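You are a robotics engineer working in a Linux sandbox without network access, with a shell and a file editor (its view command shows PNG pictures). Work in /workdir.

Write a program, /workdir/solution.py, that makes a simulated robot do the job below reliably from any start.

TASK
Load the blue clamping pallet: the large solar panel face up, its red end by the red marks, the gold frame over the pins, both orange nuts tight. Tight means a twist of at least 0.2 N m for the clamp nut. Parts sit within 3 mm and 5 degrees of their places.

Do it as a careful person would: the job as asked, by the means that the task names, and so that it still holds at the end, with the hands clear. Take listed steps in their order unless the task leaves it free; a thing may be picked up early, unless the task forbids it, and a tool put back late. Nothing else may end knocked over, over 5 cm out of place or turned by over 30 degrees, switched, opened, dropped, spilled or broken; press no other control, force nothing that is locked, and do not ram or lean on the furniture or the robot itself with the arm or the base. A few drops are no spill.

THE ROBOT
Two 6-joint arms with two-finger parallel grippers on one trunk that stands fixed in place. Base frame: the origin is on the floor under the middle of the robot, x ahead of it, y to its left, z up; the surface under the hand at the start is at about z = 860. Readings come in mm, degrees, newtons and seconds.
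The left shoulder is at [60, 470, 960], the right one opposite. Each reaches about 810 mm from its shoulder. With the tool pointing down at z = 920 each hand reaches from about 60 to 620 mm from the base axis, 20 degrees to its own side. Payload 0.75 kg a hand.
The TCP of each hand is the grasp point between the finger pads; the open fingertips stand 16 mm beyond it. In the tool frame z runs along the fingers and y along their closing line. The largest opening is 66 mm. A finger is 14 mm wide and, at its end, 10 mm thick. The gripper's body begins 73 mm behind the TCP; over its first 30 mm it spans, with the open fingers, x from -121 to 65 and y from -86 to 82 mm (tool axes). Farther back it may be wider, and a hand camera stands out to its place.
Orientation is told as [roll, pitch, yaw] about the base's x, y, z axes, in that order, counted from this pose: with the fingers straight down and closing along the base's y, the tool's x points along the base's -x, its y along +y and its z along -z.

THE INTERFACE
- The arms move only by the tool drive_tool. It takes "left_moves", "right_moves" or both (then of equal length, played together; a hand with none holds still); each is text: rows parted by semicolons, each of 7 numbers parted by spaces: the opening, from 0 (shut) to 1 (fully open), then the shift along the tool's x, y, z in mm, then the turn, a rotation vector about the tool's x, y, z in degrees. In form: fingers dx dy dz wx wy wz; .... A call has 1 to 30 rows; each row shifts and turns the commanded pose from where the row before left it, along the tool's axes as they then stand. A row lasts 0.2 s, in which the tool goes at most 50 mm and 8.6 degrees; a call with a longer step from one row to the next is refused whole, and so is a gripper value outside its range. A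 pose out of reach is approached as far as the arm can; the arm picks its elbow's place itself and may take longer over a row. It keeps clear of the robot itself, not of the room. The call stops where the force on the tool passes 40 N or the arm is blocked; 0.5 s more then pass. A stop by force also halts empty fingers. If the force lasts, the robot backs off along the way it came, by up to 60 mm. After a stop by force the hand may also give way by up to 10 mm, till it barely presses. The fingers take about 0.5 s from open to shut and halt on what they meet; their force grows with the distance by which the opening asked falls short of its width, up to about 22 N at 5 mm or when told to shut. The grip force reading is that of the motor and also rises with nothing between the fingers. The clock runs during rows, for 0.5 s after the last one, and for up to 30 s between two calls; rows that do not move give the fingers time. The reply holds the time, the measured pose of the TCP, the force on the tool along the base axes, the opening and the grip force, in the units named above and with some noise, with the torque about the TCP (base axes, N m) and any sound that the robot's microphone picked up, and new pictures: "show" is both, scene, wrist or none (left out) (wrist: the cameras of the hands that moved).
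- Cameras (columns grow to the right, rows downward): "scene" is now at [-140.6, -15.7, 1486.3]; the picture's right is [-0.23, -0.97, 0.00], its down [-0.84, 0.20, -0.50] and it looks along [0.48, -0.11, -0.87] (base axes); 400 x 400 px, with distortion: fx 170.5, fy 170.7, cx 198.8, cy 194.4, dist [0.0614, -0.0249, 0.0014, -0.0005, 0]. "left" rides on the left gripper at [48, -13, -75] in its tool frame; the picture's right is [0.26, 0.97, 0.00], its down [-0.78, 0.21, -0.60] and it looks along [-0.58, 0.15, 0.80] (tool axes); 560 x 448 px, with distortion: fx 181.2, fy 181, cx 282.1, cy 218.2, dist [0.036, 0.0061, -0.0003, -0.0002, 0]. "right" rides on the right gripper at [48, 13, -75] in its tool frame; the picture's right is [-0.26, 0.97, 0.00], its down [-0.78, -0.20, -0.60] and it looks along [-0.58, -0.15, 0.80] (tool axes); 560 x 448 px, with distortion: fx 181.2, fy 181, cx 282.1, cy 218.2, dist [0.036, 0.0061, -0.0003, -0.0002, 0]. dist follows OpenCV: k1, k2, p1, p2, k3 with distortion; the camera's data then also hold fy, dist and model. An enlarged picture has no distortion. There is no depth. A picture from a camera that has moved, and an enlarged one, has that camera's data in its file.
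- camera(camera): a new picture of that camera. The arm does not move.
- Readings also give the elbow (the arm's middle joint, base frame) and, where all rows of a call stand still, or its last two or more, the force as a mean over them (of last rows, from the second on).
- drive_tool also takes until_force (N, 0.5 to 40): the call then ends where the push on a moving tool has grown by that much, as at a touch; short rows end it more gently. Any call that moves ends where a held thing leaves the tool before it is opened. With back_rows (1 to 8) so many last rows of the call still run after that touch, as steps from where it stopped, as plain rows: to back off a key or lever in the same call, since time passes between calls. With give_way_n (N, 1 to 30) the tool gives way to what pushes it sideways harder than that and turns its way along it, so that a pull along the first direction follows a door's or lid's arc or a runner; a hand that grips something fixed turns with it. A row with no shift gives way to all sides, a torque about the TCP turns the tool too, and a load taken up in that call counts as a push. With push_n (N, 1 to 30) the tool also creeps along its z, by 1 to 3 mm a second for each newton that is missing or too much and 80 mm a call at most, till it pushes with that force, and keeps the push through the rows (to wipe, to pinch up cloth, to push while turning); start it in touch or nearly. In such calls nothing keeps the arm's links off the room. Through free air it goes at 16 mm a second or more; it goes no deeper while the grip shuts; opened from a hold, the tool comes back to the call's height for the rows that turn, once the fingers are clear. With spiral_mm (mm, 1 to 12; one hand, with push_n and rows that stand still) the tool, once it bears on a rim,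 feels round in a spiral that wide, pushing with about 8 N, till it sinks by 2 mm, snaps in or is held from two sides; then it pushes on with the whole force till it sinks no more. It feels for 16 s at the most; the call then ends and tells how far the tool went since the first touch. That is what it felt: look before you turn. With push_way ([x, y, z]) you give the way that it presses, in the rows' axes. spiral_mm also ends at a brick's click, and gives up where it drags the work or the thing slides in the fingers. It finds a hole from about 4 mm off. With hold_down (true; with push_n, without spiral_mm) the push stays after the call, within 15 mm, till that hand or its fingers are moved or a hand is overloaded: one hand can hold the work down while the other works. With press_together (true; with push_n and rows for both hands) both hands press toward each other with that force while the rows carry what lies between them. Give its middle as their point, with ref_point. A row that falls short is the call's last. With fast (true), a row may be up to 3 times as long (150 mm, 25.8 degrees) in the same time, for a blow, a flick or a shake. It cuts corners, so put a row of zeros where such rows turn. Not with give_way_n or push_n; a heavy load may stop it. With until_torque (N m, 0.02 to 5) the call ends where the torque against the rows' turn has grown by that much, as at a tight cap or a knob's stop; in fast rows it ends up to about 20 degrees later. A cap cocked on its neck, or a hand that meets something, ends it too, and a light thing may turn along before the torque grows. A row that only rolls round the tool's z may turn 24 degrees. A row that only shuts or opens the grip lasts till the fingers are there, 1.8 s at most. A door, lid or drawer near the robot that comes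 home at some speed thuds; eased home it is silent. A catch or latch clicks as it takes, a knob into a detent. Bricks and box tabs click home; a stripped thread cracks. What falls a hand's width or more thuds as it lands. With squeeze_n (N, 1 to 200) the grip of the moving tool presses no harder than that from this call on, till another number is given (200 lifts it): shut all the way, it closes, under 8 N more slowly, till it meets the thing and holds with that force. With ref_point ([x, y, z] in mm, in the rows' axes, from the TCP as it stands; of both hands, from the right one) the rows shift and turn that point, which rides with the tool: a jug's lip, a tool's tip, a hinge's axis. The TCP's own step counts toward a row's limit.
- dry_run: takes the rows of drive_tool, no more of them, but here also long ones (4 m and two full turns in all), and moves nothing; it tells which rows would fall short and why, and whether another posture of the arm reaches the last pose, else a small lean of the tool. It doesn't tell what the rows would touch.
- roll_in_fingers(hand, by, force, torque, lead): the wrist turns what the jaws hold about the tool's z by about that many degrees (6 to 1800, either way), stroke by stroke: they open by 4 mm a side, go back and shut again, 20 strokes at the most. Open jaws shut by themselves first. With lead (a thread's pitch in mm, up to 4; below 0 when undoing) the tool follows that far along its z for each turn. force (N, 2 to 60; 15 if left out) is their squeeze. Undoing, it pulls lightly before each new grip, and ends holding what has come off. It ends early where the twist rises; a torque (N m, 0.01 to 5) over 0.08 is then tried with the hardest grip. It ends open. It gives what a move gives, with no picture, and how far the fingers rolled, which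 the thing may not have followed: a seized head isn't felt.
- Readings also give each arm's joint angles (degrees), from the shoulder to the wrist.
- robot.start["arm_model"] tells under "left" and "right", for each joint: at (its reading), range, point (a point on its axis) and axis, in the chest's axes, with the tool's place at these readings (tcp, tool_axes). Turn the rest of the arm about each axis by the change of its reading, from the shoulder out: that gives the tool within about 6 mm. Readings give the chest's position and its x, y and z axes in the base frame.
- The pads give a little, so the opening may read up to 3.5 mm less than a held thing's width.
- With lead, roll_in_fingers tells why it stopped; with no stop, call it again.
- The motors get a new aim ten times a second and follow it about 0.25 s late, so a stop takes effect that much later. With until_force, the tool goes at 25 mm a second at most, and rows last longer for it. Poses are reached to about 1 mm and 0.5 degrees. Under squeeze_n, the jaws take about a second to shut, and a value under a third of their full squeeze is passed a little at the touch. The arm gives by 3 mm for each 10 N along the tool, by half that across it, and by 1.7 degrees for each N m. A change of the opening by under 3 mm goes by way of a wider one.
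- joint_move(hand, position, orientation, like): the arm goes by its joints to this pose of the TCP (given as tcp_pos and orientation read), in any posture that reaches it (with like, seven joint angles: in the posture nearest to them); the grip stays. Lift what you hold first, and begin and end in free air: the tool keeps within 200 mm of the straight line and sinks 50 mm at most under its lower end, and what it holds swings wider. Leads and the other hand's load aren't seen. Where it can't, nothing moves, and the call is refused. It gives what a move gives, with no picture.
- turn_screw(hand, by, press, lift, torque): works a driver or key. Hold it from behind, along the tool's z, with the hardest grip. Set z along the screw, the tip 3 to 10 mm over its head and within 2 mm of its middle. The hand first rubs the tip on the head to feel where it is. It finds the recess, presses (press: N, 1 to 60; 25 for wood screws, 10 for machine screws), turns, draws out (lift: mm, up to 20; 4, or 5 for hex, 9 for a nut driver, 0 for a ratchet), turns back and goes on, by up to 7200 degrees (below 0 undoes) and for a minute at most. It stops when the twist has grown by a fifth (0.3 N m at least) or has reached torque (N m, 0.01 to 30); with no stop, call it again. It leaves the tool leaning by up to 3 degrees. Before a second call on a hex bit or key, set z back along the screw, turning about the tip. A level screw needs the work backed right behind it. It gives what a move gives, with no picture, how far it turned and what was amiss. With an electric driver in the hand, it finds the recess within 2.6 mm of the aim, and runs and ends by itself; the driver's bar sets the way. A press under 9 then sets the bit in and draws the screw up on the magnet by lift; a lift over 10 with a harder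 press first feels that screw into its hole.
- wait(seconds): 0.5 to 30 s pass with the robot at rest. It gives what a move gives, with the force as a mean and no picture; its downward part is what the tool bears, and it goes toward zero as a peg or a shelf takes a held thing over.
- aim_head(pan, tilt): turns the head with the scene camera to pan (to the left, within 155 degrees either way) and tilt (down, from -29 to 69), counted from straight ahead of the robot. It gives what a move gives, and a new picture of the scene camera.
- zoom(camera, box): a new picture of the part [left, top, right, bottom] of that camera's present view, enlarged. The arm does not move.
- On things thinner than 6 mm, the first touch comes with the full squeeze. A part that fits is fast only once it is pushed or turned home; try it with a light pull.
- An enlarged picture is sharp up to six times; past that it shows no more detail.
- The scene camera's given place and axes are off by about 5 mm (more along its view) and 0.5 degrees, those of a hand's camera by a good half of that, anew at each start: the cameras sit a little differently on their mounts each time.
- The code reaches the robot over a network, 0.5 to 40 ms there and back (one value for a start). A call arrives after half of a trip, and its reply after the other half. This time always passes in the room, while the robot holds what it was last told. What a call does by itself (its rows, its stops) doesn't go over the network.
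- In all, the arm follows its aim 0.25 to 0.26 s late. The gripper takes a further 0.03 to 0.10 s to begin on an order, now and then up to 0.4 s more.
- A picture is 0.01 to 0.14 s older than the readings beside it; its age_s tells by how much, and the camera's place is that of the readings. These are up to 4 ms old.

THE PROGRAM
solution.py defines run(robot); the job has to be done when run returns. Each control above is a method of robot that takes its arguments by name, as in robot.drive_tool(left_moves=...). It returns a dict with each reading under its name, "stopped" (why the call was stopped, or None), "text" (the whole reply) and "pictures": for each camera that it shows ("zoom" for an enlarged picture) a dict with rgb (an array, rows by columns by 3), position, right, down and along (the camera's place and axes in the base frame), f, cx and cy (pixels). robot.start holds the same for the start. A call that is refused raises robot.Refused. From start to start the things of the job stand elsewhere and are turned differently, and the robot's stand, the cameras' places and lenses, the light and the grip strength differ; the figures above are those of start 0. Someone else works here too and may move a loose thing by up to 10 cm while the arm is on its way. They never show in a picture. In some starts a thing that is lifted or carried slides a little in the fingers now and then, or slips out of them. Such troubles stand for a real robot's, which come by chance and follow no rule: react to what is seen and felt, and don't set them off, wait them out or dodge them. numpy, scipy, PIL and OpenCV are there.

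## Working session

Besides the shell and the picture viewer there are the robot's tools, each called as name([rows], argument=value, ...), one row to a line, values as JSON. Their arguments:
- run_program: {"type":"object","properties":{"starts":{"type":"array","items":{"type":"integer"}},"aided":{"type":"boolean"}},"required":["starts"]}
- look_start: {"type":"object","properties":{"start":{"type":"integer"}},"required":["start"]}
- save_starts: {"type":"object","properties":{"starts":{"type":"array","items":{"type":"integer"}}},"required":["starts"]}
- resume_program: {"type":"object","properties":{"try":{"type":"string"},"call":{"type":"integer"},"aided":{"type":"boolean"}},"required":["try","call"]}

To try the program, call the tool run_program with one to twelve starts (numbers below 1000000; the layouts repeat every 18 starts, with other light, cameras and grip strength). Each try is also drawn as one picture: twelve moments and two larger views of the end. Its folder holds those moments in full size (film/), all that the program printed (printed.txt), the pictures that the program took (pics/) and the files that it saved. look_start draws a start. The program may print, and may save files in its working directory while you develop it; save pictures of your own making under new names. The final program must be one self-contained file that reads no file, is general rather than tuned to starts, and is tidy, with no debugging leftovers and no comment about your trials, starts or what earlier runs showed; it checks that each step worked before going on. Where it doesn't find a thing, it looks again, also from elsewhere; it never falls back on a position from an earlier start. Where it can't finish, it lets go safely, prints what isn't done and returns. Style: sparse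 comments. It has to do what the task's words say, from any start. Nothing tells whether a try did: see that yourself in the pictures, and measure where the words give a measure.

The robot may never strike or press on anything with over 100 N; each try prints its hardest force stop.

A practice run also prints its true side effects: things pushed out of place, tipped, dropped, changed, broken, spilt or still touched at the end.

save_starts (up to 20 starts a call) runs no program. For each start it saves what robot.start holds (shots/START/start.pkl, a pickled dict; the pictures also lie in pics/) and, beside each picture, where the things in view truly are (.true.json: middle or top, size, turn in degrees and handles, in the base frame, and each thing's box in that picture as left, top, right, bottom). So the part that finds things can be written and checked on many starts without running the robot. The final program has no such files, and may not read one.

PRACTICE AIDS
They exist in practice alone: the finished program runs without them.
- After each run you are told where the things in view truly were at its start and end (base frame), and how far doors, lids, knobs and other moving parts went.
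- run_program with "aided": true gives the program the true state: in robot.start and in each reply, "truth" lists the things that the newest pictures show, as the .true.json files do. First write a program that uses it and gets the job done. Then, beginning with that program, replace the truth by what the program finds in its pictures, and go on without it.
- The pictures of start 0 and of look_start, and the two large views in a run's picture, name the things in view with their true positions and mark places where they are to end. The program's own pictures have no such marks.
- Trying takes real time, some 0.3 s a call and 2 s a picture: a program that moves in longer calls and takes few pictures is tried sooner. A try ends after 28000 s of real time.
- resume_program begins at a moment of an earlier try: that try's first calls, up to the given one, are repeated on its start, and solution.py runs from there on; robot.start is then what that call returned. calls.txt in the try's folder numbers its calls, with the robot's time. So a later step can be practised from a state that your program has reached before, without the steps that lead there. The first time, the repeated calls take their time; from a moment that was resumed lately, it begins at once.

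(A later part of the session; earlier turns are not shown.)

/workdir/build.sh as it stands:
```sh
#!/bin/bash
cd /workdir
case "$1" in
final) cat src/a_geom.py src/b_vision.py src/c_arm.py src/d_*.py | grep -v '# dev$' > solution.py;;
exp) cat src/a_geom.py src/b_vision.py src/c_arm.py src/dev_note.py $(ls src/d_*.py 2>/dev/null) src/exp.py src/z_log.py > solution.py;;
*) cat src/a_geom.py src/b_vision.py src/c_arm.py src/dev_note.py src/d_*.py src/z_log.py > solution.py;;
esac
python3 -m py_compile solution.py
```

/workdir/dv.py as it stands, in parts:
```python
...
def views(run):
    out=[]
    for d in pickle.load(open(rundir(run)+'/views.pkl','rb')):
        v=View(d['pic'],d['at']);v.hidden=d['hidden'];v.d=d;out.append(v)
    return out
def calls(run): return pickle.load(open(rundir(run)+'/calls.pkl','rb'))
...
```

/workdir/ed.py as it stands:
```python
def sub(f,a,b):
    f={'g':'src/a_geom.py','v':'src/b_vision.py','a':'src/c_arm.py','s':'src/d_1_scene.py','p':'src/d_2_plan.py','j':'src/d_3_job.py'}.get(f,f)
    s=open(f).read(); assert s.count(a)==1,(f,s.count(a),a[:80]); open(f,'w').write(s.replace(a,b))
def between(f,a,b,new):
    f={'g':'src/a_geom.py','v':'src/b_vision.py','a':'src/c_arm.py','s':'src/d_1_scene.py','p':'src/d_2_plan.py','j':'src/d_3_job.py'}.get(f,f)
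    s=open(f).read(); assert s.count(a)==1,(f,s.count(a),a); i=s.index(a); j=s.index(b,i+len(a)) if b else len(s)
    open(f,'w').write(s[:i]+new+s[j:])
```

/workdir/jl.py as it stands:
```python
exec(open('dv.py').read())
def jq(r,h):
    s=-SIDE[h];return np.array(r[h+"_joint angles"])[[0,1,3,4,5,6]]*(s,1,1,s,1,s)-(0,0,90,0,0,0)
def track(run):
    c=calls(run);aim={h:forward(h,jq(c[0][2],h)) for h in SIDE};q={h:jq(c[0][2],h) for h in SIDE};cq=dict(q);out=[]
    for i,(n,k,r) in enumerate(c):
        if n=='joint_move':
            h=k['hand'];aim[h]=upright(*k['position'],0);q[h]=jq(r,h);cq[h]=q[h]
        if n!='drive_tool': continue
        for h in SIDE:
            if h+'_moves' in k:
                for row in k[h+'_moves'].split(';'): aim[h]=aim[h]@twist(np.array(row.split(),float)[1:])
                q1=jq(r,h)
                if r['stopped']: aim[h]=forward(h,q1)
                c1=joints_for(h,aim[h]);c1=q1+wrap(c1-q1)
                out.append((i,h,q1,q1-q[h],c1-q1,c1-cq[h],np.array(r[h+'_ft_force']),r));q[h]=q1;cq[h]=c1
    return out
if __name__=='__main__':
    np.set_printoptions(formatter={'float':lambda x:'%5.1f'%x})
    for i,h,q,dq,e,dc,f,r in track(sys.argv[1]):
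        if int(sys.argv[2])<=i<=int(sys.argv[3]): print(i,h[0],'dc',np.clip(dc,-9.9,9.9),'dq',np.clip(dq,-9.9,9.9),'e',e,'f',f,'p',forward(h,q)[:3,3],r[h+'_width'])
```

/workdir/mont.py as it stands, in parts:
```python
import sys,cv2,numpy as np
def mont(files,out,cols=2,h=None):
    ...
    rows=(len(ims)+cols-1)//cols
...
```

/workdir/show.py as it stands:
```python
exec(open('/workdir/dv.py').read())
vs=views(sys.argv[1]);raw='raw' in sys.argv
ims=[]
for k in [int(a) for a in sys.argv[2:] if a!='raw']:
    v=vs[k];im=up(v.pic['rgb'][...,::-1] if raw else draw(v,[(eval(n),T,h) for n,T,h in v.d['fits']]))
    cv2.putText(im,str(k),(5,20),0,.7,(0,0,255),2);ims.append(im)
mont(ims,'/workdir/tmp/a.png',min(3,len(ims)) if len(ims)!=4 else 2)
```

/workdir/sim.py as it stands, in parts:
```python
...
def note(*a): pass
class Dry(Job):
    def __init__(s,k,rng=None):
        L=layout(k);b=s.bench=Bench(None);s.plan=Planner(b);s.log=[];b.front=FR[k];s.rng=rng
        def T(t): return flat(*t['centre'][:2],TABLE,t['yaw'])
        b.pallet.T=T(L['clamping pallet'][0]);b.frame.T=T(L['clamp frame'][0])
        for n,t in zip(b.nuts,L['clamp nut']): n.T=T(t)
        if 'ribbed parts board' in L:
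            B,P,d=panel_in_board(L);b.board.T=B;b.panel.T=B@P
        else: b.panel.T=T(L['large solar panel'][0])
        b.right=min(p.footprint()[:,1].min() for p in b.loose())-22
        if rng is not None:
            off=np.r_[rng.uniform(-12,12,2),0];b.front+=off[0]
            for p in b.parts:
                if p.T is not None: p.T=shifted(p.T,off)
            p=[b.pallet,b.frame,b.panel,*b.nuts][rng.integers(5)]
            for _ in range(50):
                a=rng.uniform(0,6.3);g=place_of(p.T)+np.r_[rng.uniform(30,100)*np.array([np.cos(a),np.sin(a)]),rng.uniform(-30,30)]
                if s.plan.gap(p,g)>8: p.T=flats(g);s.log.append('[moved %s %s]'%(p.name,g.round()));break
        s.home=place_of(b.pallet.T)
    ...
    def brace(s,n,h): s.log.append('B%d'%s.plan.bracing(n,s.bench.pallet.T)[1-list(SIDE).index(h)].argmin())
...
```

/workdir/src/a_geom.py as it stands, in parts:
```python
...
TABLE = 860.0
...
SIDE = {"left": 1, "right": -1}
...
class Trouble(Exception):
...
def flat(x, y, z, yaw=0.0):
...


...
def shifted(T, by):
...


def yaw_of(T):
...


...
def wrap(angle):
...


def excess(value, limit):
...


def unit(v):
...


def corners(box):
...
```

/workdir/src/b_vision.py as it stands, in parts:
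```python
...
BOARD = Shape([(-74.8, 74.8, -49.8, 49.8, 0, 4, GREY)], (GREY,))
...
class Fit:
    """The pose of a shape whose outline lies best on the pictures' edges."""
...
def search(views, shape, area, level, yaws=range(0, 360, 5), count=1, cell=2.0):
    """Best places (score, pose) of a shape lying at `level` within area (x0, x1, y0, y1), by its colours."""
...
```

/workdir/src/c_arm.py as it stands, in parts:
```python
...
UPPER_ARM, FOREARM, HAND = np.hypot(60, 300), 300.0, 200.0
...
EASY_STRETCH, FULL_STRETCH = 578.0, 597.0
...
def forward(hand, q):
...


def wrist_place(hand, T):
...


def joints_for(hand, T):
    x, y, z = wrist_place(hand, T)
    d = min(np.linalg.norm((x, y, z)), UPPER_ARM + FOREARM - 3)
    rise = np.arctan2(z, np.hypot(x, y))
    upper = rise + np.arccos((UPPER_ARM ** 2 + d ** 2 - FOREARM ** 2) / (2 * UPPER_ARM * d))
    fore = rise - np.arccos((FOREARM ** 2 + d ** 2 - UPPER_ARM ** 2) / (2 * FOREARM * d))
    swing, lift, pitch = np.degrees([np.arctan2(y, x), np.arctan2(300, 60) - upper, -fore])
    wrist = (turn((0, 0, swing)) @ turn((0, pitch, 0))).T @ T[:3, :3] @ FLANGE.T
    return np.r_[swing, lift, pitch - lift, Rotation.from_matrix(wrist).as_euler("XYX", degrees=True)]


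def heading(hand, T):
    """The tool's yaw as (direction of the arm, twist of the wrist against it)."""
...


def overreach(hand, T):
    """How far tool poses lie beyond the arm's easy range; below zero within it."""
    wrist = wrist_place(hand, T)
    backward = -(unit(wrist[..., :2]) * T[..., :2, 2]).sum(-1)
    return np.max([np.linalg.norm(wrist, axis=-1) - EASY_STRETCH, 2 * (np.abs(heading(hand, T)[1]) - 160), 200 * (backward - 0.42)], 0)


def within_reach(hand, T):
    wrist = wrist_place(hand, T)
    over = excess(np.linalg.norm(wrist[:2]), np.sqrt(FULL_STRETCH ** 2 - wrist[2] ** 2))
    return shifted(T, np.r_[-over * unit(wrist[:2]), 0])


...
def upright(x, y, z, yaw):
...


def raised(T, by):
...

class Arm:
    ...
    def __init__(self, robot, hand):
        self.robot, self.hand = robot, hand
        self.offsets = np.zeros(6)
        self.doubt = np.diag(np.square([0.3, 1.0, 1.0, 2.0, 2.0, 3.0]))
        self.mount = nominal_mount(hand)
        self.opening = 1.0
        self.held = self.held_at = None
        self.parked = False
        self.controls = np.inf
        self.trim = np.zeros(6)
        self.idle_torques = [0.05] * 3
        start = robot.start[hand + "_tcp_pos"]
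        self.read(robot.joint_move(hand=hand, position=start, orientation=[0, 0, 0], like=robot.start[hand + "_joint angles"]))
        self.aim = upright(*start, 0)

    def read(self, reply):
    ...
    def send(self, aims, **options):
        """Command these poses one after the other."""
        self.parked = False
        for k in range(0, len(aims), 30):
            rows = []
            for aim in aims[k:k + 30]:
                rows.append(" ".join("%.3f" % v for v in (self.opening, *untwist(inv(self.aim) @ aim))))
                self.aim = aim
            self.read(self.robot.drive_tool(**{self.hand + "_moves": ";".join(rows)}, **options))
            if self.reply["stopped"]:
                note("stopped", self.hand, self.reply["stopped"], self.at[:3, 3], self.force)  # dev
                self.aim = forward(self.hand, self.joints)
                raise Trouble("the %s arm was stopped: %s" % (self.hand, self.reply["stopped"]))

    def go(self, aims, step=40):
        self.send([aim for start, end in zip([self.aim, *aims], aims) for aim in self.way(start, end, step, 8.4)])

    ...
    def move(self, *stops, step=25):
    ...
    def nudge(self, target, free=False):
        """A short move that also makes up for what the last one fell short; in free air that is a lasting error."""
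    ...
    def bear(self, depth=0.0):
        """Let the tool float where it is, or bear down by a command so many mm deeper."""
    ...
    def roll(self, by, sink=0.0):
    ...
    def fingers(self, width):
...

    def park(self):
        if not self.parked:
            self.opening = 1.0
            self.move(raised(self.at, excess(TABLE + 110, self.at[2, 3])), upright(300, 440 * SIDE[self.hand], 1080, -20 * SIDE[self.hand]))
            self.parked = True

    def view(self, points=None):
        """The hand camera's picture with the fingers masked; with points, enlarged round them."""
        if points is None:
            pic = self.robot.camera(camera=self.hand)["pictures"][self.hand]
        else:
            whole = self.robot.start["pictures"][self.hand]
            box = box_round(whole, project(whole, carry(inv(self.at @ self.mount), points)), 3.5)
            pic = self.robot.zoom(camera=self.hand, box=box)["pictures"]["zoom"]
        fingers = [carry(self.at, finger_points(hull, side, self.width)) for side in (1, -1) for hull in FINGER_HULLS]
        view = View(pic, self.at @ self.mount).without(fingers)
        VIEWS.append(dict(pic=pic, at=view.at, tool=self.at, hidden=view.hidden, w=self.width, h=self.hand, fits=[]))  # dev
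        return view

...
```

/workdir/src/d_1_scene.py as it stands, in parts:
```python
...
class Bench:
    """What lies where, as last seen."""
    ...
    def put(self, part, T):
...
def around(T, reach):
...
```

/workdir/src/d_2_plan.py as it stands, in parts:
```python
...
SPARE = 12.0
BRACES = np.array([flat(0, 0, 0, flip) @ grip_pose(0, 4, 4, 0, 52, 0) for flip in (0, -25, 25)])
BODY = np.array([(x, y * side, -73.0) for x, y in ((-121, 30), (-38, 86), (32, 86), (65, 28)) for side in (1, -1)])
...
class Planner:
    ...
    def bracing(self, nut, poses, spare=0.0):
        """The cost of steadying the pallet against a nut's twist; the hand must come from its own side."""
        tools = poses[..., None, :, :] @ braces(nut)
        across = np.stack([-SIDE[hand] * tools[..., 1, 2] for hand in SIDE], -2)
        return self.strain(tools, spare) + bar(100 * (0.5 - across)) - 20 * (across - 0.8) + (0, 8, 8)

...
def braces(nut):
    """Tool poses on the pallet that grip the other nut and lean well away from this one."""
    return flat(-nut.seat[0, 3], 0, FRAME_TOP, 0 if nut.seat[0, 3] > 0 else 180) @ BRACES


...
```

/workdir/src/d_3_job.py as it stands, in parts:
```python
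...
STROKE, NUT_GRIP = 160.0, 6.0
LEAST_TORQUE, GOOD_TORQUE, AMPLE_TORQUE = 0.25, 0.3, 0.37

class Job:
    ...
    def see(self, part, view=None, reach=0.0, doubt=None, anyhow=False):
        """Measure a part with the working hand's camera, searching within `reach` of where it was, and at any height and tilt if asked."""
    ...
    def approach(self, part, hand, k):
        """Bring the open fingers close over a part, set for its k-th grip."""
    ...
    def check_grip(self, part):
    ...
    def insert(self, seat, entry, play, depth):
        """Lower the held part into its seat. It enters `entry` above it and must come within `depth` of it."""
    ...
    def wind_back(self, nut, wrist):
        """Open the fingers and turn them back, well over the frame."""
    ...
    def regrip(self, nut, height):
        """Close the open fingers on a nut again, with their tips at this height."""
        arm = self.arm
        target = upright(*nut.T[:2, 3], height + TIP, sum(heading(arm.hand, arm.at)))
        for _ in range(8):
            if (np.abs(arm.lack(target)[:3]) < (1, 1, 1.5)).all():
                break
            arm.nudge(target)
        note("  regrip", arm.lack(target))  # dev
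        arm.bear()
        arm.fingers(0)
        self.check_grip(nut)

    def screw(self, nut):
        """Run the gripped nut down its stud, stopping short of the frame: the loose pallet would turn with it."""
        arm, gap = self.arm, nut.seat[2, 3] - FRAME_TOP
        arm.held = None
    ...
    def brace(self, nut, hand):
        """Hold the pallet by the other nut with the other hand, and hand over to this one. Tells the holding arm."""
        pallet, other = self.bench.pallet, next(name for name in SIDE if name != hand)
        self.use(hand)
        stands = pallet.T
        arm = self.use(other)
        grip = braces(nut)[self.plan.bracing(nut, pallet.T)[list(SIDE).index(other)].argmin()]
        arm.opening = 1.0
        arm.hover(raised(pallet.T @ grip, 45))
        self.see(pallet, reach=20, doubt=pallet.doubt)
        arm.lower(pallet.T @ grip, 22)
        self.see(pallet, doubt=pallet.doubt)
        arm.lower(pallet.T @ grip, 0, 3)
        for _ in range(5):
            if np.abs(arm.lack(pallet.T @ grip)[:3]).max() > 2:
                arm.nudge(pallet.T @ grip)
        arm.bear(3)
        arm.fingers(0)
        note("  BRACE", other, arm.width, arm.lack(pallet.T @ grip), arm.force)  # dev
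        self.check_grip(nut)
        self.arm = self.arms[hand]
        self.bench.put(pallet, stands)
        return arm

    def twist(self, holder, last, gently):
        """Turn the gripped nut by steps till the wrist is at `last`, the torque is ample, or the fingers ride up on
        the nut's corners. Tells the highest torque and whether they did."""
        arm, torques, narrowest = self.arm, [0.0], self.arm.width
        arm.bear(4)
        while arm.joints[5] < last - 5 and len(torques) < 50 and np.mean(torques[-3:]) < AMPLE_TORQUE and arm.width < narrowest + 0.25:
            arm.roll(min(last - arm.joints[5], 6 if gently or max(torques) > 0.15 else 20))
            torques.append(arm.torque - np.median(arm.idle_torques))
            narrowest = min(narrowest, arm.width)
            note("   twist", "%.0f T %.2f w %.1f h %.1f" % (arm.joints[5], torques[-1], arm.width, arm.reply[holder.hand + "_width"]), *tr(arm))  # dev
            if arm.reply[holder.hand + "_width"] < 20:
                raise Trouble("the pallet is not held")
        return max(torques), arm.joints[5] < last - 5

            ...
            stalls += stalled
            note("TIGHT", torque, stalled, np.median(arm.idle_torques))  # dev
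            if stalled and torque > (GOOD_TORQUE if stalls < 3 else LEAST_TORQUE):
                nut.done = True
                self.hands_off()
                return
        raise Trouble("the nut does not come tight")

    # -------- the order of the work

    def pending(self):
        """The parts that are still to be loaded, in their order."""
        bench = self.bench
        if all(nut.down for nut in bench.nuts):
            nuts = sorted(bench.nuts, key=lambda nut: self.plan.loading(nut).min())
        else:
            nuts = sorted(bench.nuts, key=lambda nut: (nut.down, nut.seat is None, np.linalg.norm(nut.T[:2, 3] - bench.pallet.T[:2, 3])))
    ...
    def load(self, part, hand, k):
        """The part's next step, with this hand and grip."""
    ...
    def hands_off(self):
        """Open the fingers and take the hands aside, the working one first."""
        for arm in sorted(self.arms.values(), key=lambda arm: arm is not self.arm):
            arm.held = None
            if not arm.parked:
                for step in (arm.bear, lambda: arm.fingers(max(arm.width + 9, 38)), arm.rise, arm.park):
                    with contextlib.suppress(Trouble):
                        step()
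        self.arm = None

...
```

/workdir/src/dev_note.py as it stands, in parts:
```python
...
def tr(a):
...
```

```bash
cd /workdir && cat > tw.py <<'E'
# tw.py RUN : raw twist readings by stroke
exec(open('jl.py').read().split("if __name__")[0])
import re
run=sys.argv[1];c=calls(run);L=open(glob.glob('runs/%s*/log.txt'%run)[0]).read()
tw={int(i):l for i,l in re.findall(r'#(\d+)    twist (.*)',L)}
T={i:(h,q,e,r) for i,h,q,dq,e,dc,f,r in track(run)}
line=[];last=None
for i in sorted(tw):
    if last!=i-1:
        if line: print(' '.join(line))
        h=T[i][0];line=['#%d %s F%.1f'%(i,h[0],T[i][3][h+'_gripper_force'])]
    h,q,e,r=T[i];line.append('%d/%.1f'%(100*r[h+'_wrist_torque'][2],e[5])+('[%.1f]'%r[h+'_width'] if last!=i-1 or abs(r[h+'_width']-w)>.15 else ''));w=r[h+'_width'] if '[' in line[-1] else w;last=i
print(' '.join(line))
E
python3 tw.py 041_start31; python3 tw.py 041_start36; python3 tw.py 041_start20 | tail -6
```

```text
#397 l F28.9 6/0.7[23.9] 5/0.6 -2/0.4 7/0.5 2/0.9 4/0.9 4/0.9 -3/0.6 -1/0.8 7/0.8
#420 l F28.1 5/0.5[24.0] 3/0.5 0/0.8 3/0.8 5/0.8 4/0.7 5/0.9 3/0.9 7/0.9 5/0.4
#444 l F28.1 3/0.6[23.7] 10/0.6 4/0.8 4/0.7 1/0.7 8/0.9 3/0.8 4/0.8 4/0.7 9/0.8
#466 l F28.0 5/0.8[24.3] 4/0.6 5/0.8 4/0.7 1/0.9 2/1.0 15/1.2 9/0.9[24.0] 12/1.6[23.8] 14/1.7
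#488 l F28.1 18/1.9[23.9] 0/1.1[24.2]
#502 l F28.2 1/0.6[23.8] 18/0.8 20/0.9 20/1.2 18/1.4 20/1.3[24.0]
#520 l F27.8 13/1.0[24.0] 3/0.7[23.8] -6/0.4 -5/0.4 15/0.9[23.6] 32/1.3 2/1.2[23.9]
#470 l F21.1 5/1.1[23.8] 5/1.2 7/1.4 8/1.2 6/1.0 7/1.2 7/1.3 7/1.2 3/1.0
#490 l F21.1 6/1.1[23.8] 2/1.2 5/1.2 7/1.3 5/0.8 8/1.1 4/1.2 5/1.1 -1/1.0
#511 l F20.6 4/0.8[23.6] 3/1.2 11/0.8 10/0.9 -1/1.2 6/1.2 2/1.2 1/1.2 4/1.0
#531 l F21.1 6/1.1[23.5] 1/1.2 0/1.1 4/0.9 3/1.1 3/1.0 4/1.2 5/1.3 5/1.3
#557 l F21.3 7/1.2[23.5] -2/1.0 0/1.1 5/1.3 1/1.2 0/0.8 7/1.5 8/1.3 5/0.8
#578 l F21.0 11/0.9[23.6] 7/1.3 8/1.2 4/0.9 4/1.3 11/1.6 21/1.9 30/1.7 33/1.9[23.8] 28/1.9[24.1]
#639 r F21.4 8/1.1[24.1] 10/0.5 8/0.7 10/0.9 11/1.0 10/0.8
#659 r F20.8 9/0.8[24.4] 9/0.9 9/1.1 13/0.7 9/0.5 15/1.1
#680 r F21.2 10/1.2[24.2] 11/1.1 13/1.1 12/1.0 14/1.1 16/0.7
#699 r F20.8 15/0.9[24.1] 14/1.0 18/1.2 16/0.9 20/1.2 21/1.1 18/1.0 18/0.8
#721 r F21.7 14/0.7[24.0] 17/0.6[23.8] 17/0.9 25/0.8[23.6] 19/0.9 20/0.9 21/0.9 24/0.8 20/1.0 24/1.2 28/1.1 20/1.0 25/0.9 23/0.9 23/1.2 31/1.1 26/1.1 26/1.1 25/1.2 30/1.2
#757 r F21.0 28/1.5[23.7] 24/1.4 25/1.3 28/1.1 30/1.4 28/1.4 25/1.0 30/1.3 28/1.4[24.1]
#784 r F21.2 19/1.0[24.1] 13/0.7[23.9] 25/1.4 30/1.3 26/1.4 22/1.1 13/0.7[23.3] 20/1.1 3/0.2[0.2]
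#881 r F20.7 23/1.9[24.5]
#893 r F20.6 21/1.5[23.4] 31/1.7 24/1.4[24.3]
#907 r F20.8 24/1.4[23.9] 34/1.8 26/1.4[24.5]
#586 l F28.5 7/0.7[23.8] 8/0.2 6/0.6 6/0.5 5/0.3 9/0.6 9/0.8 5/0.1
#607 l F27.4 0/0.6[23.9] 4/0.5 1/0.6 2/0.7 6/0.6 25/1.2 31/1.2 23/0.9[24.1] 23/1.0[23.8] 35/1.6 34/1.6
#629 l F27.9 44/1.9[23.8] 34/1.3[24.0] 28/1.5[23.7] 25/1.0[23.9] 20/0.9 42/1.5[23.7] 41/1.6[24.0]
#684 r F27.7 11/0.7[23.6] 7/1.0 6/1.1 11/1.1 8/0.9 16/1.0 12/1.1
#705 r F27.7 9/1.1[23.6] 15/0.9 11/1.1 18/1.2 21/1.0 19/1.0 22/1.1 18/0.8 20/1.3 18/1.1
#727 r F28.1 17/1.0[23.6] 20/1.2 24/0.9 22/1.3 23/1.3 21/1.1 26/1.2 26/1.4 39/2.0 40/1.7[24.1]
```

```bash
cd /workdir && cat > tw.py <<'E'
# tw.py RUN [n]: raw twist readings by stroke: T(width){nut advance}
exec(open('jl.py').read().split("if __name__")[0])
import re
run=sys.argv[1];c=calls(run);L=open(glob.glob('runs/%s*/log.txt'%run)[0]).read()
tw={int(i):l for i,l in re.findall(r'#(\d+)    twist (.*)',L)}
T={i:(h,q,e,r) for i,h,q,dq,e,dc,f,r in track(run)}
def ny(r,h):
    p=[t for t in r.get('truth',[]) if t['name']=='clamping pallet'];n=[t for t in r.get('truth',[]) if t['name']=='clamp nut']
    if not p or not n: return np.nan
    t=min(n,key=lambda t:np.linalg.norm(np.subtract(t['centre'],r[h+'_tcp_pos'])));return t['yaw']-p[0]['yaw']
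line=[];last=None;out=[];tot=0;y0=None
for i in sorted(tw):
    h,q,e,r=T[i]
    if last!=i-1:
        if line: out.append(' '.join(line))
        line=['#%d %s F%.0f'%(i,h[0],r[h+'_gripper_force'])]
    y=ny(r,h);d=0 if y0 is None else -wrap(y-y0);y0=y
    line.append('%d'%(100*r[h+'_wrist_torque'][2])+('[%.1f]'%r[h+'_width'] if last!=i-1 or abs(r[h+'_width']-w)>.15 else '')+('{%d}'%d if d==d else ''));w=r[h+'_width'] if '[' in line[-1] else w;last=i
out.append(' '.join(line))
for l in out:
    if max(int(v) for v in re.findall(r' (-?\d+)',l))>13: print(l)
E
python3 tw.py 041_start31; echo; python3 tw.py 041_start23; echo; python3 tw.py 041_start20; python3 - <<'E'
import pickle
c=pickle.load(open('/workdir/runs/041_start31/calls.pkl','rb'))
print([t for t in c[526][2]['truth'] if 'nut' in t['name']][0]); print(c[526][2]['text'][:1500])
E
```

```text
#466 l F28 5[24.3]{19} 4{20} 5{20} 4{21} 1{19} 2{20} 15{20} 9[24.0]{17} 12[23.8]{9} 14{8}
#488 l F28 18[23.9]{5} 0[24.2]{5}
#502 l F28 1[23.8]{-9} 18{4} 20{4} 20{4} 18{5} 20[24.0]{4}
#520 l F28 13[24.0]{-3} 3[23.8]{2} -6{1} -5{-1} 15[23.6]{0} 32{3} 2[23.9]{3}

#523 l F33 7[24.0]{5} 11{6} 8{6} 4{6} 5{6} 7{6} 6{6} 4{6} 6{6} -1{6} 4{6} 1{6} 3{6} 2{6} 7{6} 0{6} 2{6} 5{6} 6{6} 2{6} 5{6} 8{6} 5{6} 12{6} 13{6} 14{6} 19{5}
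#561 l F33 27[23.6]{5} 33{6} 40{4} 46{6} 41{0}
#631 r F33 7[23.3]{19} 9{20} 10{20} 14{19} 12{20}
#649 r F33 12[24.2]{19} 12{20} 17{20} 17{19} 19{20}
#666 r F33 18[23.9]{20} 18{6} 17{6} 23{6} 16{6} 20{6} 13{6} 17{6} 17{6} 17{6} 15{6} 23{6} 20{6} 22{6}
#691 r F33 26[23.8]{5} 22{6} 24{5} 26{6} 30{6} 26{6} 24{6} 25{5} 21{6} 27{6} 25{6} 28{4} 26{7} 28{5} 32{6} 32{6} 27{6}
#723 r F33 21[23.8]{0} 28[23.3]{2} 32{5} 28{5} 31{6} 28{6} 33{6} 36{5} 34{6} 47[23.7]{5}

#607 l F27 0[23.9]{19} 4{20} 1{20} 2{20} 6{20} 25{19} 31{4} 23[24.1]{1} 23[23.8]{0} 35{2} 34{4}
#629 l F28 44[23.8]{3} 34[24.0]{2} 28[23.7]{1} 25[23.9]{0} 20{0} 42[23.7]{0} 41[24.0]{2}
#684 r F28 11[23.6]{153} 7{20} 6{20} 11{20} 8{20} 16{20} 12{15}
#705 r F28 9[23.6]{15} 15{20} 11{19} 18{20} 21{19} 19{6} 22{5} 18{7} 20{5} 18{6}
#727 r F28 17[23.6]{0} 20{4} 24{6} 22{5} 23{6} 21{6} 26{5} 26{6} 39{2} 40[24.1]{-1}
{'name': 'clamp nut', 'centre': [403.0, 101.0, 895.0], 'size': [25.0, 25.0, 14.0], 'yaw': -29.0, 'tilt': 0, 'foot_top_z': [888.0, 903.0]}
clock: 528.3
left_tcp_pos: [408.4, 108.1, 909.0]
left_orientation: [0.7, -2.3, 73.1]
left_ft_force: [-0.1, -3.0, 0.1]
left_wrist_torque: [0.15, 0.09, 0.02]
left_width: 23.9
left_gripper_force: 28.3
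left_joint angles: [46.9, 33.6, 0.0, 69.5, -1.6, 78.6, 120.3]
left_elbow: [207.0, 312.5, 1180.5]
right_tcp_pos: [306.7, 23.5, 911.6]
right_orientation: [1.2, -54.3, 62.8]
right_ft_force: [1.0, 0.4, 2.0]
right_wrist_torque: [0.02, -0.09, -0.03]
right_width: 24.0
right_gripper_force: 27.5
right_joint angles: [63.3, 20.1, 0.0, 109.7, 167.9, 4.1, -167.8]
right_elbow: [131.4, -328.2, 1221.2]
left joints allow a turn about the tool's z of: [290.0, -50.0]
chest position: [-0.3, -0.2, 959.8]
chest axes: [[1.0, 0.0, 0.0], [0.0, 1.0, 0.0], [0.0, 0.0, 1.0]]
head pan, tilt: [0.1, 50.0]
```

```bash
cd /workdir
cat > /tmp/e.py <<'E'
import sys; sys.path.insert(0,'/workdir')
from ed import *
between('a','def overreach(hand, T):','def within_reach','''def overreach(hand, T):
    """How far tool poses lie beyond the arm's easy range; below zero within it. The wrist must stay bent."""
    wrist, along = wrist_place(hand, T), T[..., :3, 2]
    out, stretch = unit(wrist[..., :2]), np.linalg.norm(wrist, axis=-1)
    forward_lean, side_lean = (out * along[..., :2]).sum(-1), out[..., 0] * along[..., 1] - out[..., 1] * along[..., 0]
    slope = arm_slopes(wrist)[1]
    bend = forward_lean * np.sin(slope) - along[..., 2] * np.cos(slope) + 0.8 * np.abs(side_lean)
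    return np.max([stretch - EASY_STRETCH, 2 * (np.abs(heading(hand, T)[1]) - 160), -200 * (forward_lean + 0.42), 200 * (0.3 - bend)], 0)


''')
between('a','def joints_for(hand, T):','    swing, lift, pitch','''def arm_slopes(wrist):
    """How steeply the upper arm and the forearm rise, in radians."""
    d = np.minimum(np.linalg.norm(wrist, axis=-1), UPPER_ARM + FOREARM - 3)
    rise = np.arctan2(wrist[..., 2], np.linalg.norm(wrist[..., :2], axis=-1))
    return (rise + np.arccos((UPPER_ARM ** 2 + d ** 2 - FOREARM ** 2) / (2 * UPPER_ARM * d)),
            rise - np.arccos((FOREARM ** 2 + d ** 2 - UPPER_ARM ** 2) / (2 * FOREARM * d)))


def joints_for(hand, T):
    x, y, _ = wrist_place(hand, T)
    upper, fore = arm_slopes(wrist_place(hand, T))
''')
sub('a','''        start = robot.start[hand + "_tcp_pos"]
        self.read(robot.joint_move(hand=hand, position=start, orientation=[0, 0, 0], like=robot.start[hand + "_joint angles"]))
        self.aim = upright(*start, 0)
''','''        self.reset(robot.start[hand + "_tcp_pos"], 0)

    def reset(self, position, yaw):
        """Go by the joints to an upright pose in the usual posture; the commanded pose is then known."""
        like = self.robot.start[self.hand + "_joint angles"]
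        self.read(self.robot.joint_move(hand=self.hand, position=list(position), orientation=[0, 0, yaw], like=like))
        self.aim = upright(*position, yaw)
''')
sub('a','''                raise Trouble("the %s arm was stopped: %s" % (self.hand, self.reply["stopped"]))
''','''                raise Trouble("the %s arm was stopped: %s" % (self.hand, self.reply["stopped"]))
            if np.linalg.norm(forward(self.hand, self.joints)[:3, 3] - self.aim[:3, 3]) > 50:
                raise Trouble("the %s arm does not follow" % self.hand)
''')
between('a','    def park(self):','    def view(self','''    def park(self):
        if not self.parked:
            self.opening, position, yaw = 1.0, (300, 440 * SIDE[self.hand], 1080), -20 * SIDE[self.hand]
            try:
                self.move(raised(self.at, excess(TABLE + 110, self.at[2, 3])), upright(*position, yaw))
            except Trouble:
                self.reset(position, yaw)
            self.parked = True

''')
sub('p','for flip in (0, -25, 25)])','for flip in (0, -20, 20, -36, 36)])')
sub('p','+ (0, 8, 8)','+ (0, 5, 5, 14, 14)')
sub('p','Tool poses on the pallet that grip the other nut','Tool poses on the pallet that straddle the other nut')
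sub('j','LEAST_TORQUE, GOOD_TORQUE, AMPLE_TORQUE = 0.25, 0.3, 0.37','ENOUGH_TORQUE = (0.31, 0.29, 0.26, 0.24, 0.22, 0.21, 0.2, 0.2, 0.2)')
sub('j','''"""Hold the pallet by the other nut with the other hand, and hand over to this one. Tells the holding arm."""''',
'''"""Keep the pallet from turning with the other hand, its fingers loosely round the other nut, and hand over to this one."""''')
sub('j','''        self.check_grip(nut)
        self.arm = self.arms[hand]
        self.bench.put(pallet, stands)
        return arm
''','''        self.check_grip(nut)
        arm.fingers(arm.width + 5)
        self.arm = self.arms[hand]
        self.bench.put(pallet, stands)
''')
between('j','    def twist(self, holder, last, gently):','    # -------- the order of the work','''    def twist(self, last, gently):
        """Turn the gripped nut by steps till the wrist is at `last`, or the nut stalls and the fingers ride up on its
        corners. Tells the highest torque and whether it stalled."""
        arm, torques, narrowest = self.arm, [0.0], self.arm.width
        arm.bear(4)
        while arm.joints[5] < last - 5 and len(torques) < 50 and np.mean(torques[-3:]) < 0.37 and arm.width < narrowest + 0.19:
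            arm.roll(min(last - arm.joints[5], 6 if gently or max(torques) > 0.15 else 20))
            torques.append(arm.torque - np.median(arm.idle_torques))
            narrowest = min(narrowest, arm.width)
            note("   twist", "%.0f T %.2f w %.1f" % (arm.joints[5], torques[-1], arm.width), *tr(arm))  # dev
        return max(torques), arm.joints[5] < last - 5 and max(torques) > 0.15

    def tighten(self, nut, hand, k):
        """Twist a nut tight while the other hand steadies the pallet, keeping the gripper's long side away from that hand."""
        self.brace(nut, hand)
        self.approach(nut, hand, k)
        arm, torque, stalls, anchor = self.arm, 0.0, 0, nut.T[:2, 3]
        toward = yaw_of(self.bench.pallet.T) + (180 if nut.seat[0, 3] > 0 else 0)
        facing = wrap(arm.joints[5] + sum(heading(hand, arm.at)) - toward)
        first, last = np.clip((facing - 300, facing - 60) if facing > 0 else (facing + 60, facing + 300), -STROKE, STROKE)
        for _ in range(22):
            self.wind_back(nut, first - 10)
            for _ in range(2):
                arm.roll(5)
                arm.idle_torques.append(arm.torque)
            self.see(nut, reach=6)
            self.regrip(nut, nut.T[2, 3] + NUT_GRIP)
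            for _ in range(3):
                if np.linalg.norm(anchor - arm.at[:2, 3]) > 3:
                    arm.nudge(shifted(arm.at, np.r_[anchor - arm.at[:2, 3], 0]))
            nut.T = shifted(nut.T, np.r_[arm.at[:2, 3] - nut.T[:2, 3], 0])
            torque, stalled = self.twist(last, torque > 0.15 or stalls)
            note("TIGHT", torque, stalled, np.median(arm.idle_torques), arm.at[:2, 3] - anchor)  # dev
            if stalled and torque > ENOUGH_TORQUE[stalls]:
                nut.done = True
                self.hands_off()
                return
            stalls += stalled
            if stalls == len(ENOUGH_TORQUE):
                break
        raise Trouble("the nut does not come tight")

''')
sub('j','''                    with contextlib.suppress(Trouble):
                        step()''','''                    with contextlib.suppress(Trouble, arm.robot.Refused):
                        step()''')
E
python3 /tmp/e.py && ./build.sh && python3 sim.py 0 | sed 's/PANEL.*FRAME//; s/NUT:l +0.0.0/Nl/g; s/NUT:r +0.0.0/Nr/g' | cut -c1-250; python3 show.py 041_start23 6 12 17
```

```text
0 None 3 :l +0/10/0 | pallet:l -35/0/0 ->348,47,+45 | Nl | Nl | B2 | Nr | pallet:l +35/0/0 ->348,47,+45 | B0 | Nl | pallet:r -35/0/0 ->358,-72,-75
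1 None 16 :l +0/20/0 | Nl | Nl | B0 | Nl | pallet:l -35/0/0 ->398,18,+15 | B0 | Nr | pallet:l -35/0/0 ->428,38,+15
2 None 4 pallet:l +35/20/0 ->438,56,-15 | :l +0/0/0 | pallet:l +35/0/0 ->398,96,-15 | Nl | Nl | B4 | Nl | pallet:l +35/0/0 ->368,16,+30 | B0 | Nr | pallet:l +35/20/0 ->498,56,+0
3 None 3 :l +0/10/0 | pallet:l -35/0/0 ->358,53,+45 | Nl | Nl | B2 | Nr | pallet:l +35/0/0 ->358,53,+60 | B0 | Nl | pallet:r -35/10/0 ->368,-66,-75
4 None 3 :l +0/20/0 | pallet:l +35/10/0 ->479,151,+30 | Nl | Nl | B0 | Nl | pallet:l +35/0/0 ->489,101,-105 | B3 | Nl | pallet:l +35/36/0 ->529,31,+74 | pallet:r +35/36/0 ->549,1,+45
5 None 0 :l +0/0/0 | Nl | Nl | B0 | Nr | B2 | Nl
6 None 1 :l +0/0/0 | pallet:l +35/0/0 ->328,78,-30 | Nl | Nl | B2 | Nl | B0 | Nr | pallet:l +35/0/0 ->338,28,+30
7 None 1 :l +0/10/0 | pallet:l -35/0/0 ->328,78,-30 | Nl | Nl | B2 | Nl | B0 | Nr | pallet:l -35/0/0 ->318,-21,+30
8 None 3 :l +0/20/0 | pallet:l -35/10/0 ->438,105,-60 | Nl | Nl | pallet:l -35/0/0 ->398,15,+60 | B0 | Nl | B0 | Nr | pallet:r +35/10/0 ->468,-74,-15
9 None 3 pallet:l -35/0/0 ->398,54,-105 | :l +0/0/0 | pallet:l -35/0/0 ->408,154,+0 | Nl | Nl | B0 | Nl | pallet:l -35/0/0 ->448,184,+105 | B4 | Nl | pallet:l -35/10/0 ->478,64,+0
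10 None 4 pallet:l -35/0/0 ->378,-4,+45 | :l +0/10/0 | pallet:l -35/0/0 ->398,95,+45 | Nl | Nl | B4 | Nl | pallet:l +35/0/0 ->368,35,+45 | B0 | Nr | pallet:l -35/0/0 ->418,15,-105 | pallet:l -35/0/0 ->418,25,-30
11 None 1 :l +0/0/0 | pallet:l -35/0/0 ->388,105,-30 | Nl | Nl | B2 | Nl | pallet:l -35/0/0 ->358,45,+30 | B0 | Nr
12 None 2 :l +0/0/0 | pallet:l +35/0/0 ->388,82,+30 | Nl | Nl | pallet:l -35/0/0 ->308,72,+60 | B0 | Nl | B0 | Nr | pallet:l +35/0/0 ->408,52,-90
13 None 2 :l +0/10/0 | pallet:l -35/0/0 ->358,58,+75 | Nl | Nl | B2 | Nr | pallet:l +35/0/0 ->358,58,+45 | B0 | Nl | pallet:l -35/0/0 ->368,-21,-105
14 None 2 :l +0/0/0 | pallet:l +35/0/0 ->358,82,-45 | Nl | Nl | B2 | Nl | pallet:l +35/0/0 ->328,32,+30 | B0 | Nr | pallet:l +35/0/0 ->388,32,+15
15 None 31 slide panel r 0 [-32.  77.   0.] | :l +0/0/0 | pallet:l -35/0/0 ->358,56,+30 | Nl | Nl | B2 | Nr | pallet:l +35/0/0 ->378,56,+44 | B0 | Nl | pallet:r -35/10/0 ->398,-73,-15
16 None 1 :l +0/0/0 | Nl | Nl | B2 | Nl | pallet:l -35/0/0 ->378,127,-105 | B0 | Nl | pallet:l -35/0/0 ->378,117,+105
17 None 3 pallet:l -35/10/0 ->348,4,+0 | :l +0/0/0 | pallet:l -35/0/0 ->378,114,-15 | Nl | Nl | B0 | Nl | pallet:l -35/0/0 ->358,14,+15 | B0 | Nr | pallet:l -35/10/0 ->428,4,+0
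```

View /workdir/tmp/a.png

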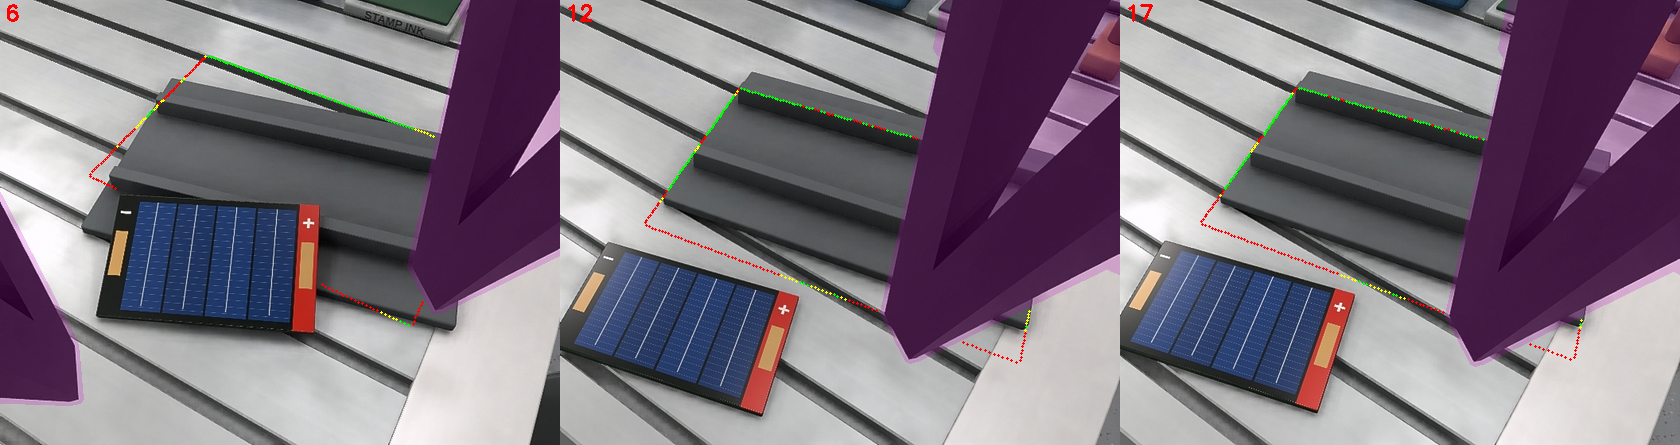

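```bash
cd /workdir && cat dv.py; cat > tb.py <<'E'
exec(open('dv.py').read())
import re
def cases():
    for d in sorted(glob.glob('runs/03[89]*')+glob.glob('runs/04*')):
        if not os.path.exists(d+'/views.pkl'): continue
        L=open(d+'/log.txt').read();run=d[5:]
        vs=None;sc=None;seen=set()
        for m in re.finditer(r'#(\d+)   fit board (-?\d+) \d+ ([\d.]+) \[([^\]]*)\]',L):
            i,k,T=int(m[1]),int(m[2]),np.array(m[4].split(),float)
            if vs is None: vs=views(run);c=calls(run)
            if k<0 or not any(f[0]=='BOARD' for f in vs[k].d['fits']) or k in seen: sc=T;continue
            seen.add(k)
            t=[x for x in c[i][2].get('truth',[]) if 'board' in x['name']]
            if not t: continue
            v=vs[k];v.hidden=[f for f in v.d['fits'] if f[0]=='BOARD'][0][2]
            yield run,k,v,flat(sc[0],sc[1],TABLE,sc[3]),t[0],T,float(m[3])
import os
if __name__=='__main__':
    def note(*a): pass
    b=Bench(None)
    for run,k,v,T0,t,T,sh in cases():
        g=search([v],BOARD,around(T0,35),TABLE,yaw_of(T0)+np.arange(-8,9,2),1)[0]
        e=lambda T:np.r_[T[:2,3]-t['centre'][:2],wrap(2*(yaw_of(T)-t['yaw']))/2].round()
        f=Fit([v],BOARD,g[1],(15,15,2,1,1,8),(8,5,3,3));f0=Fit([v],BOARD,T0,(15,15,2,1,1,8))
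        print(run,k,'scene',e(T0),'old',e(flat(T[0],T[1],0,T[3])),sh,'seek %.2f'%g[0],e(g[1]),'short',e(f.T),'%.2f'%f.share,'fromscene',e(f0.T),'%.2f'%f0.share)
E
python3 tb.py
```

```text
import pickle,json,sys,time,glob
for _f in ['a_geom','b_vision','c_arm','dev_note']+sorted(f.split('/')[-1][:-3] for f in glob.glob('/workdir/src/d_*.py')):
    exec(compile(open(f'/workdir/src/{_f}.py').read(),_f,'exec'))
from mont import mont
def draw(view,items,scale=1):
    im=np.clip(view.rgb[...,::-1],0,255).astype(np.uint8).copy()
    im[view.hidden>0]=(im[view.hidden>0]*.8+np.array([40,0,40])).astype(np.uint8)
    if scale!=1: im=cv2.resize(im,None,fx=scale,fy=scale,interpolation=cv2.INTER_CUBIC)
    for shape,T,*hid in items:
        v=copy.copy(view)
        if hid: v.hidden=hid[0]
        p,uv,n,off=match_edges(v,shape,T,3)
        for q,o in zip(view.project(carry(T,p)),off):
            cv2.circle(im,tuple(int(round(v)) for v in (q+.5)*scale-.5),1,(0,255,0) if abs(o)<1.2 else (0,255,255) if np.isfinite(o) else (0,0,255),-1)
    return im
def rundir(run):
    g=glob.glob(f'/workdir/runs/{run}') or sorted(glob.glob(f'/workdir/runs/{run}*'));return g[0]
def views(run):
    out=[]
    for d in pickle.load(open(rundir(run)+'/views.pkl','rb')):
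        v=View(d['pic'],d['at']);v.hidden=d['hidden'];v.d=d;out.append(v)
    return out
def calls(run): return pickle.load(open(rundir(run)+'/calls.pkl','rb'))
def up(im): return im[::-1,::-1].copy()
038_start0 6 scene [-3. -4. -0.] old [-7.  4.  0.] 0.8 seek 0.44 [-4.  5. -2.] short [-6.  4. -1.] 0.79 fromscene [-7.  4.  0.] 0.80
038_start0 14 scene [-3. -4.  0.] old [-3.  3.  0.] 0.82 seek 0.56 [-4.  3.  0.] short [-3.  3.  0.] 0.82 fromscene [-3.  3.  0.] 0.82
038_start0 39 scene [-3. -4.  0.] old [-3.  3.  0.] 0.83 seek 0.54 [-4.  3. -2.] short [-3.  3.  0.] 0.83 fromscene [-3.  3.  0.] 0.83
038_start0 50 scene [-3. -4.  0.] old [-2.  3.  0.] 0.83 seek 0.55 [-2.  3.  0.] short [-2.  3.  0.] 0.83 fromscene [-2.  3.  0.] 0.83
038_start0 75 scene [-4. -4.  0.] old [-2.  3.  0.] 0.84 seek 0.53 [-3.  3.  0.] short [-2.  3.  0.] 0.84 fromscene [-2.  3.  0.] 0.84
038_start0 91 scene [-3. -4.  0.] old [-3.  3.  0.] 0.86 seek 0.54 [-4.  3. -2.] short [-3.  3.  0.] 0.86 fromscene [-3.  3.  0.] 0.86
038_start0 116 scene [-4. -4.  0.] old [-2.  2.  0.] 0.87 seek 0.52 [-3.  3. -2.] short [-2.  2.  0.] 0.87 fromscene [-2.  2.  0.] 0.87
038_start0 141 scene [-4. -4.  0.] old [-2.  3.  0.] 0.83 seek 0.53 [-3.  3. -2.] short [-2.  3.  0.] 0.83 fromscene [-2.  3.  0.] 0.84
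038_start0 166 scene [-4. -4. -0.] old [-3.  2. -1.] 0.85 seek 0.56 [-5.  3. -0.] short [-3.  2. -1.] 0.85 fromscene [-3.  2. -1.] 0.85
038_start0 191 scene [-4. -4. -0.] old [-3.  3. -0.] 0.88 seek 0.53 [-3.  3. -0.] short [-3.  3. -0.] 0.88 fromscene [-3.  3. -0.] 0.88
039_start19 6 scene [  7. -16.  -0.] old [-1. -3. -1.] 0.71 seek 0.55 [ 2. -3. -0.] short [-1. -3. -1.] 0.72 fromscene [ 5. -6. -1.] 0.37
039_start21 14 scene [-11.   6.   1.] old [-5. -1. -1.] 0.85 seek 0.40 [0. 1. 1.] short [-4.  0. -1.] 0.79 fromscene [-5. -1. -1.] 0.85
039_start22 6 scene [ 9. 15. -2.] old [-8.  2. -2.] 0.71 seek 0.40 [-4.  4.  0.] short [-5.  2. -0.] 0.51 fromscene [ 4.  3. -1.] 0.62
039_start25 6 scene [ 8. -5. -0.] old [11.  1.  1.] 0.44 seek 0.86 [11.  0.  4.] short [11.  0.  1.] 0.45 fromscene [11.  1.  1.] 0.44
039_start26 6 scene [16. 11. -1.] old [ 7. -3. -1.] 0.69 seek 0.51 [11. -2. -3.] short [ 7. -3. -1.] 0.69 fromscene [17. 14. -2.] 0.08
039_start26 13 scene [ 3.  7. -0.] old [ 4. -4. -1.] 0.91 seek 0.39 [12. -0. -0.] short [11. -1. -1.] 0.53 fromscene [-0.  5. -1.] 0.83
039_start33 6 scene [-1. -1. -0.] old [-0. 12.  0.] 0.82 seek 0.60 [ 4. 12.  2.] short [ 5. 12.  1.] 0.65 fromscene [-4.  2.  0.] 0.54
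039_start33 12 scene [-3. -0. -0.] old [-2. 13.  1.] 0.7 seek 0.34 [-0. 13.  2.] short [-2. 13.  1.] 0.71 fromscene [-4.  5.  1.] 0.30
039_start33 20 scene [-3. -0. -0.] old [-2. 11.  1.] 0.79 seek 0.42 [-0. 11.  4.] short [-2. 11.  1.] 0.75 fromscene [-2. 11.  1.] 0.79
040_start18 6 scene [ 4. -6.  1.] old [-2.  4.  0.] 0.88 seek 0.43 [ 1.  5. -3.] short [-2.  5. -1.] 0.79 fromscene [-2.  4.  0.] 0.88
040_start5 6 scene [ 5. 13.  1.] old [32.  9.  0.] 0.29 seek 0.49 [36. 10.  1.] short [33.  9.  0.] 0.28 fromscene [ 4. -0. -1.] 0.82
040_start5 130 scene [-1. 12.  0.] old [-1. -8.  3.] 0.24 seek 0.45 [  0. -15.   8.] short [ -0. -12.   6.] 0.18 fromscene [-1. 12. -2.] 0.33
040_start5 153 scene [ 1. 13.  1.] old [ 6. -1.  0.] 0.65 seek 0.52 [ 6. -0. -1.] short [ 6. -1.  0.] 0.65 fromscene [-0. 10. -0.] 0.42
040_start5 165 scene [17. 13.  1.] old [-1. -1.  1.] 0.5 seek 0.39 [ 2. -2. -5.] short [ 3. -4. -4.] 0.31 fromscene [20. 16.  1.] 0.33
041_start20 6 scene [ 5.  5. -0.] old [ 4. -0. -1.] 0.8 seek 0.87 [ 4.  0. -0.] short [ 4. -0. -1.] 0.80 fromscene [ 4. -0. -1.] 0.80
041_start23 6 scene [ 14.   5. -12.] old [ 16.   5. -12.] 0.52 seek 0.47 [ 19.   8. -12.] short [ 16.   7. -12.] 0.49 fromscene [ 16.   5. -12.] 0.50
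041_start23 12 scene [2. 6. 0.] old [-11.  -3.  -0.] 0.49 seek 0.36 [-19.  -5.  -2.] short [-22.  -4.   0.] 0.25 fromscene [ 1. -1. -1.] 0.77
041_start23 17 scene [2. 6. 0.] old [-11.  -1.  -0.] 0.48 seek 0.39 [-19.  -1.  -2.] short [-17.  -2.   1.] 0.26 fromscene [ 1.  1. -1.] 0.76
041_start31 6 scene [-12.  24.  85.] old [-9. 29. 84.] 0.52 seek 0.29 [-7. 33. 83.] short [-8. 32. 84.] 0.50 fromscene [-9. 29. 84.] 0.53
041_start36 6 scene [6. 7. 0.] old [-4.  1. -0.] 0.88 seek 0.48 [-3.  2. -2.] short [-4.  1. -0.] 0.89 fromscene [-4.  1. -0.] 0.88
```

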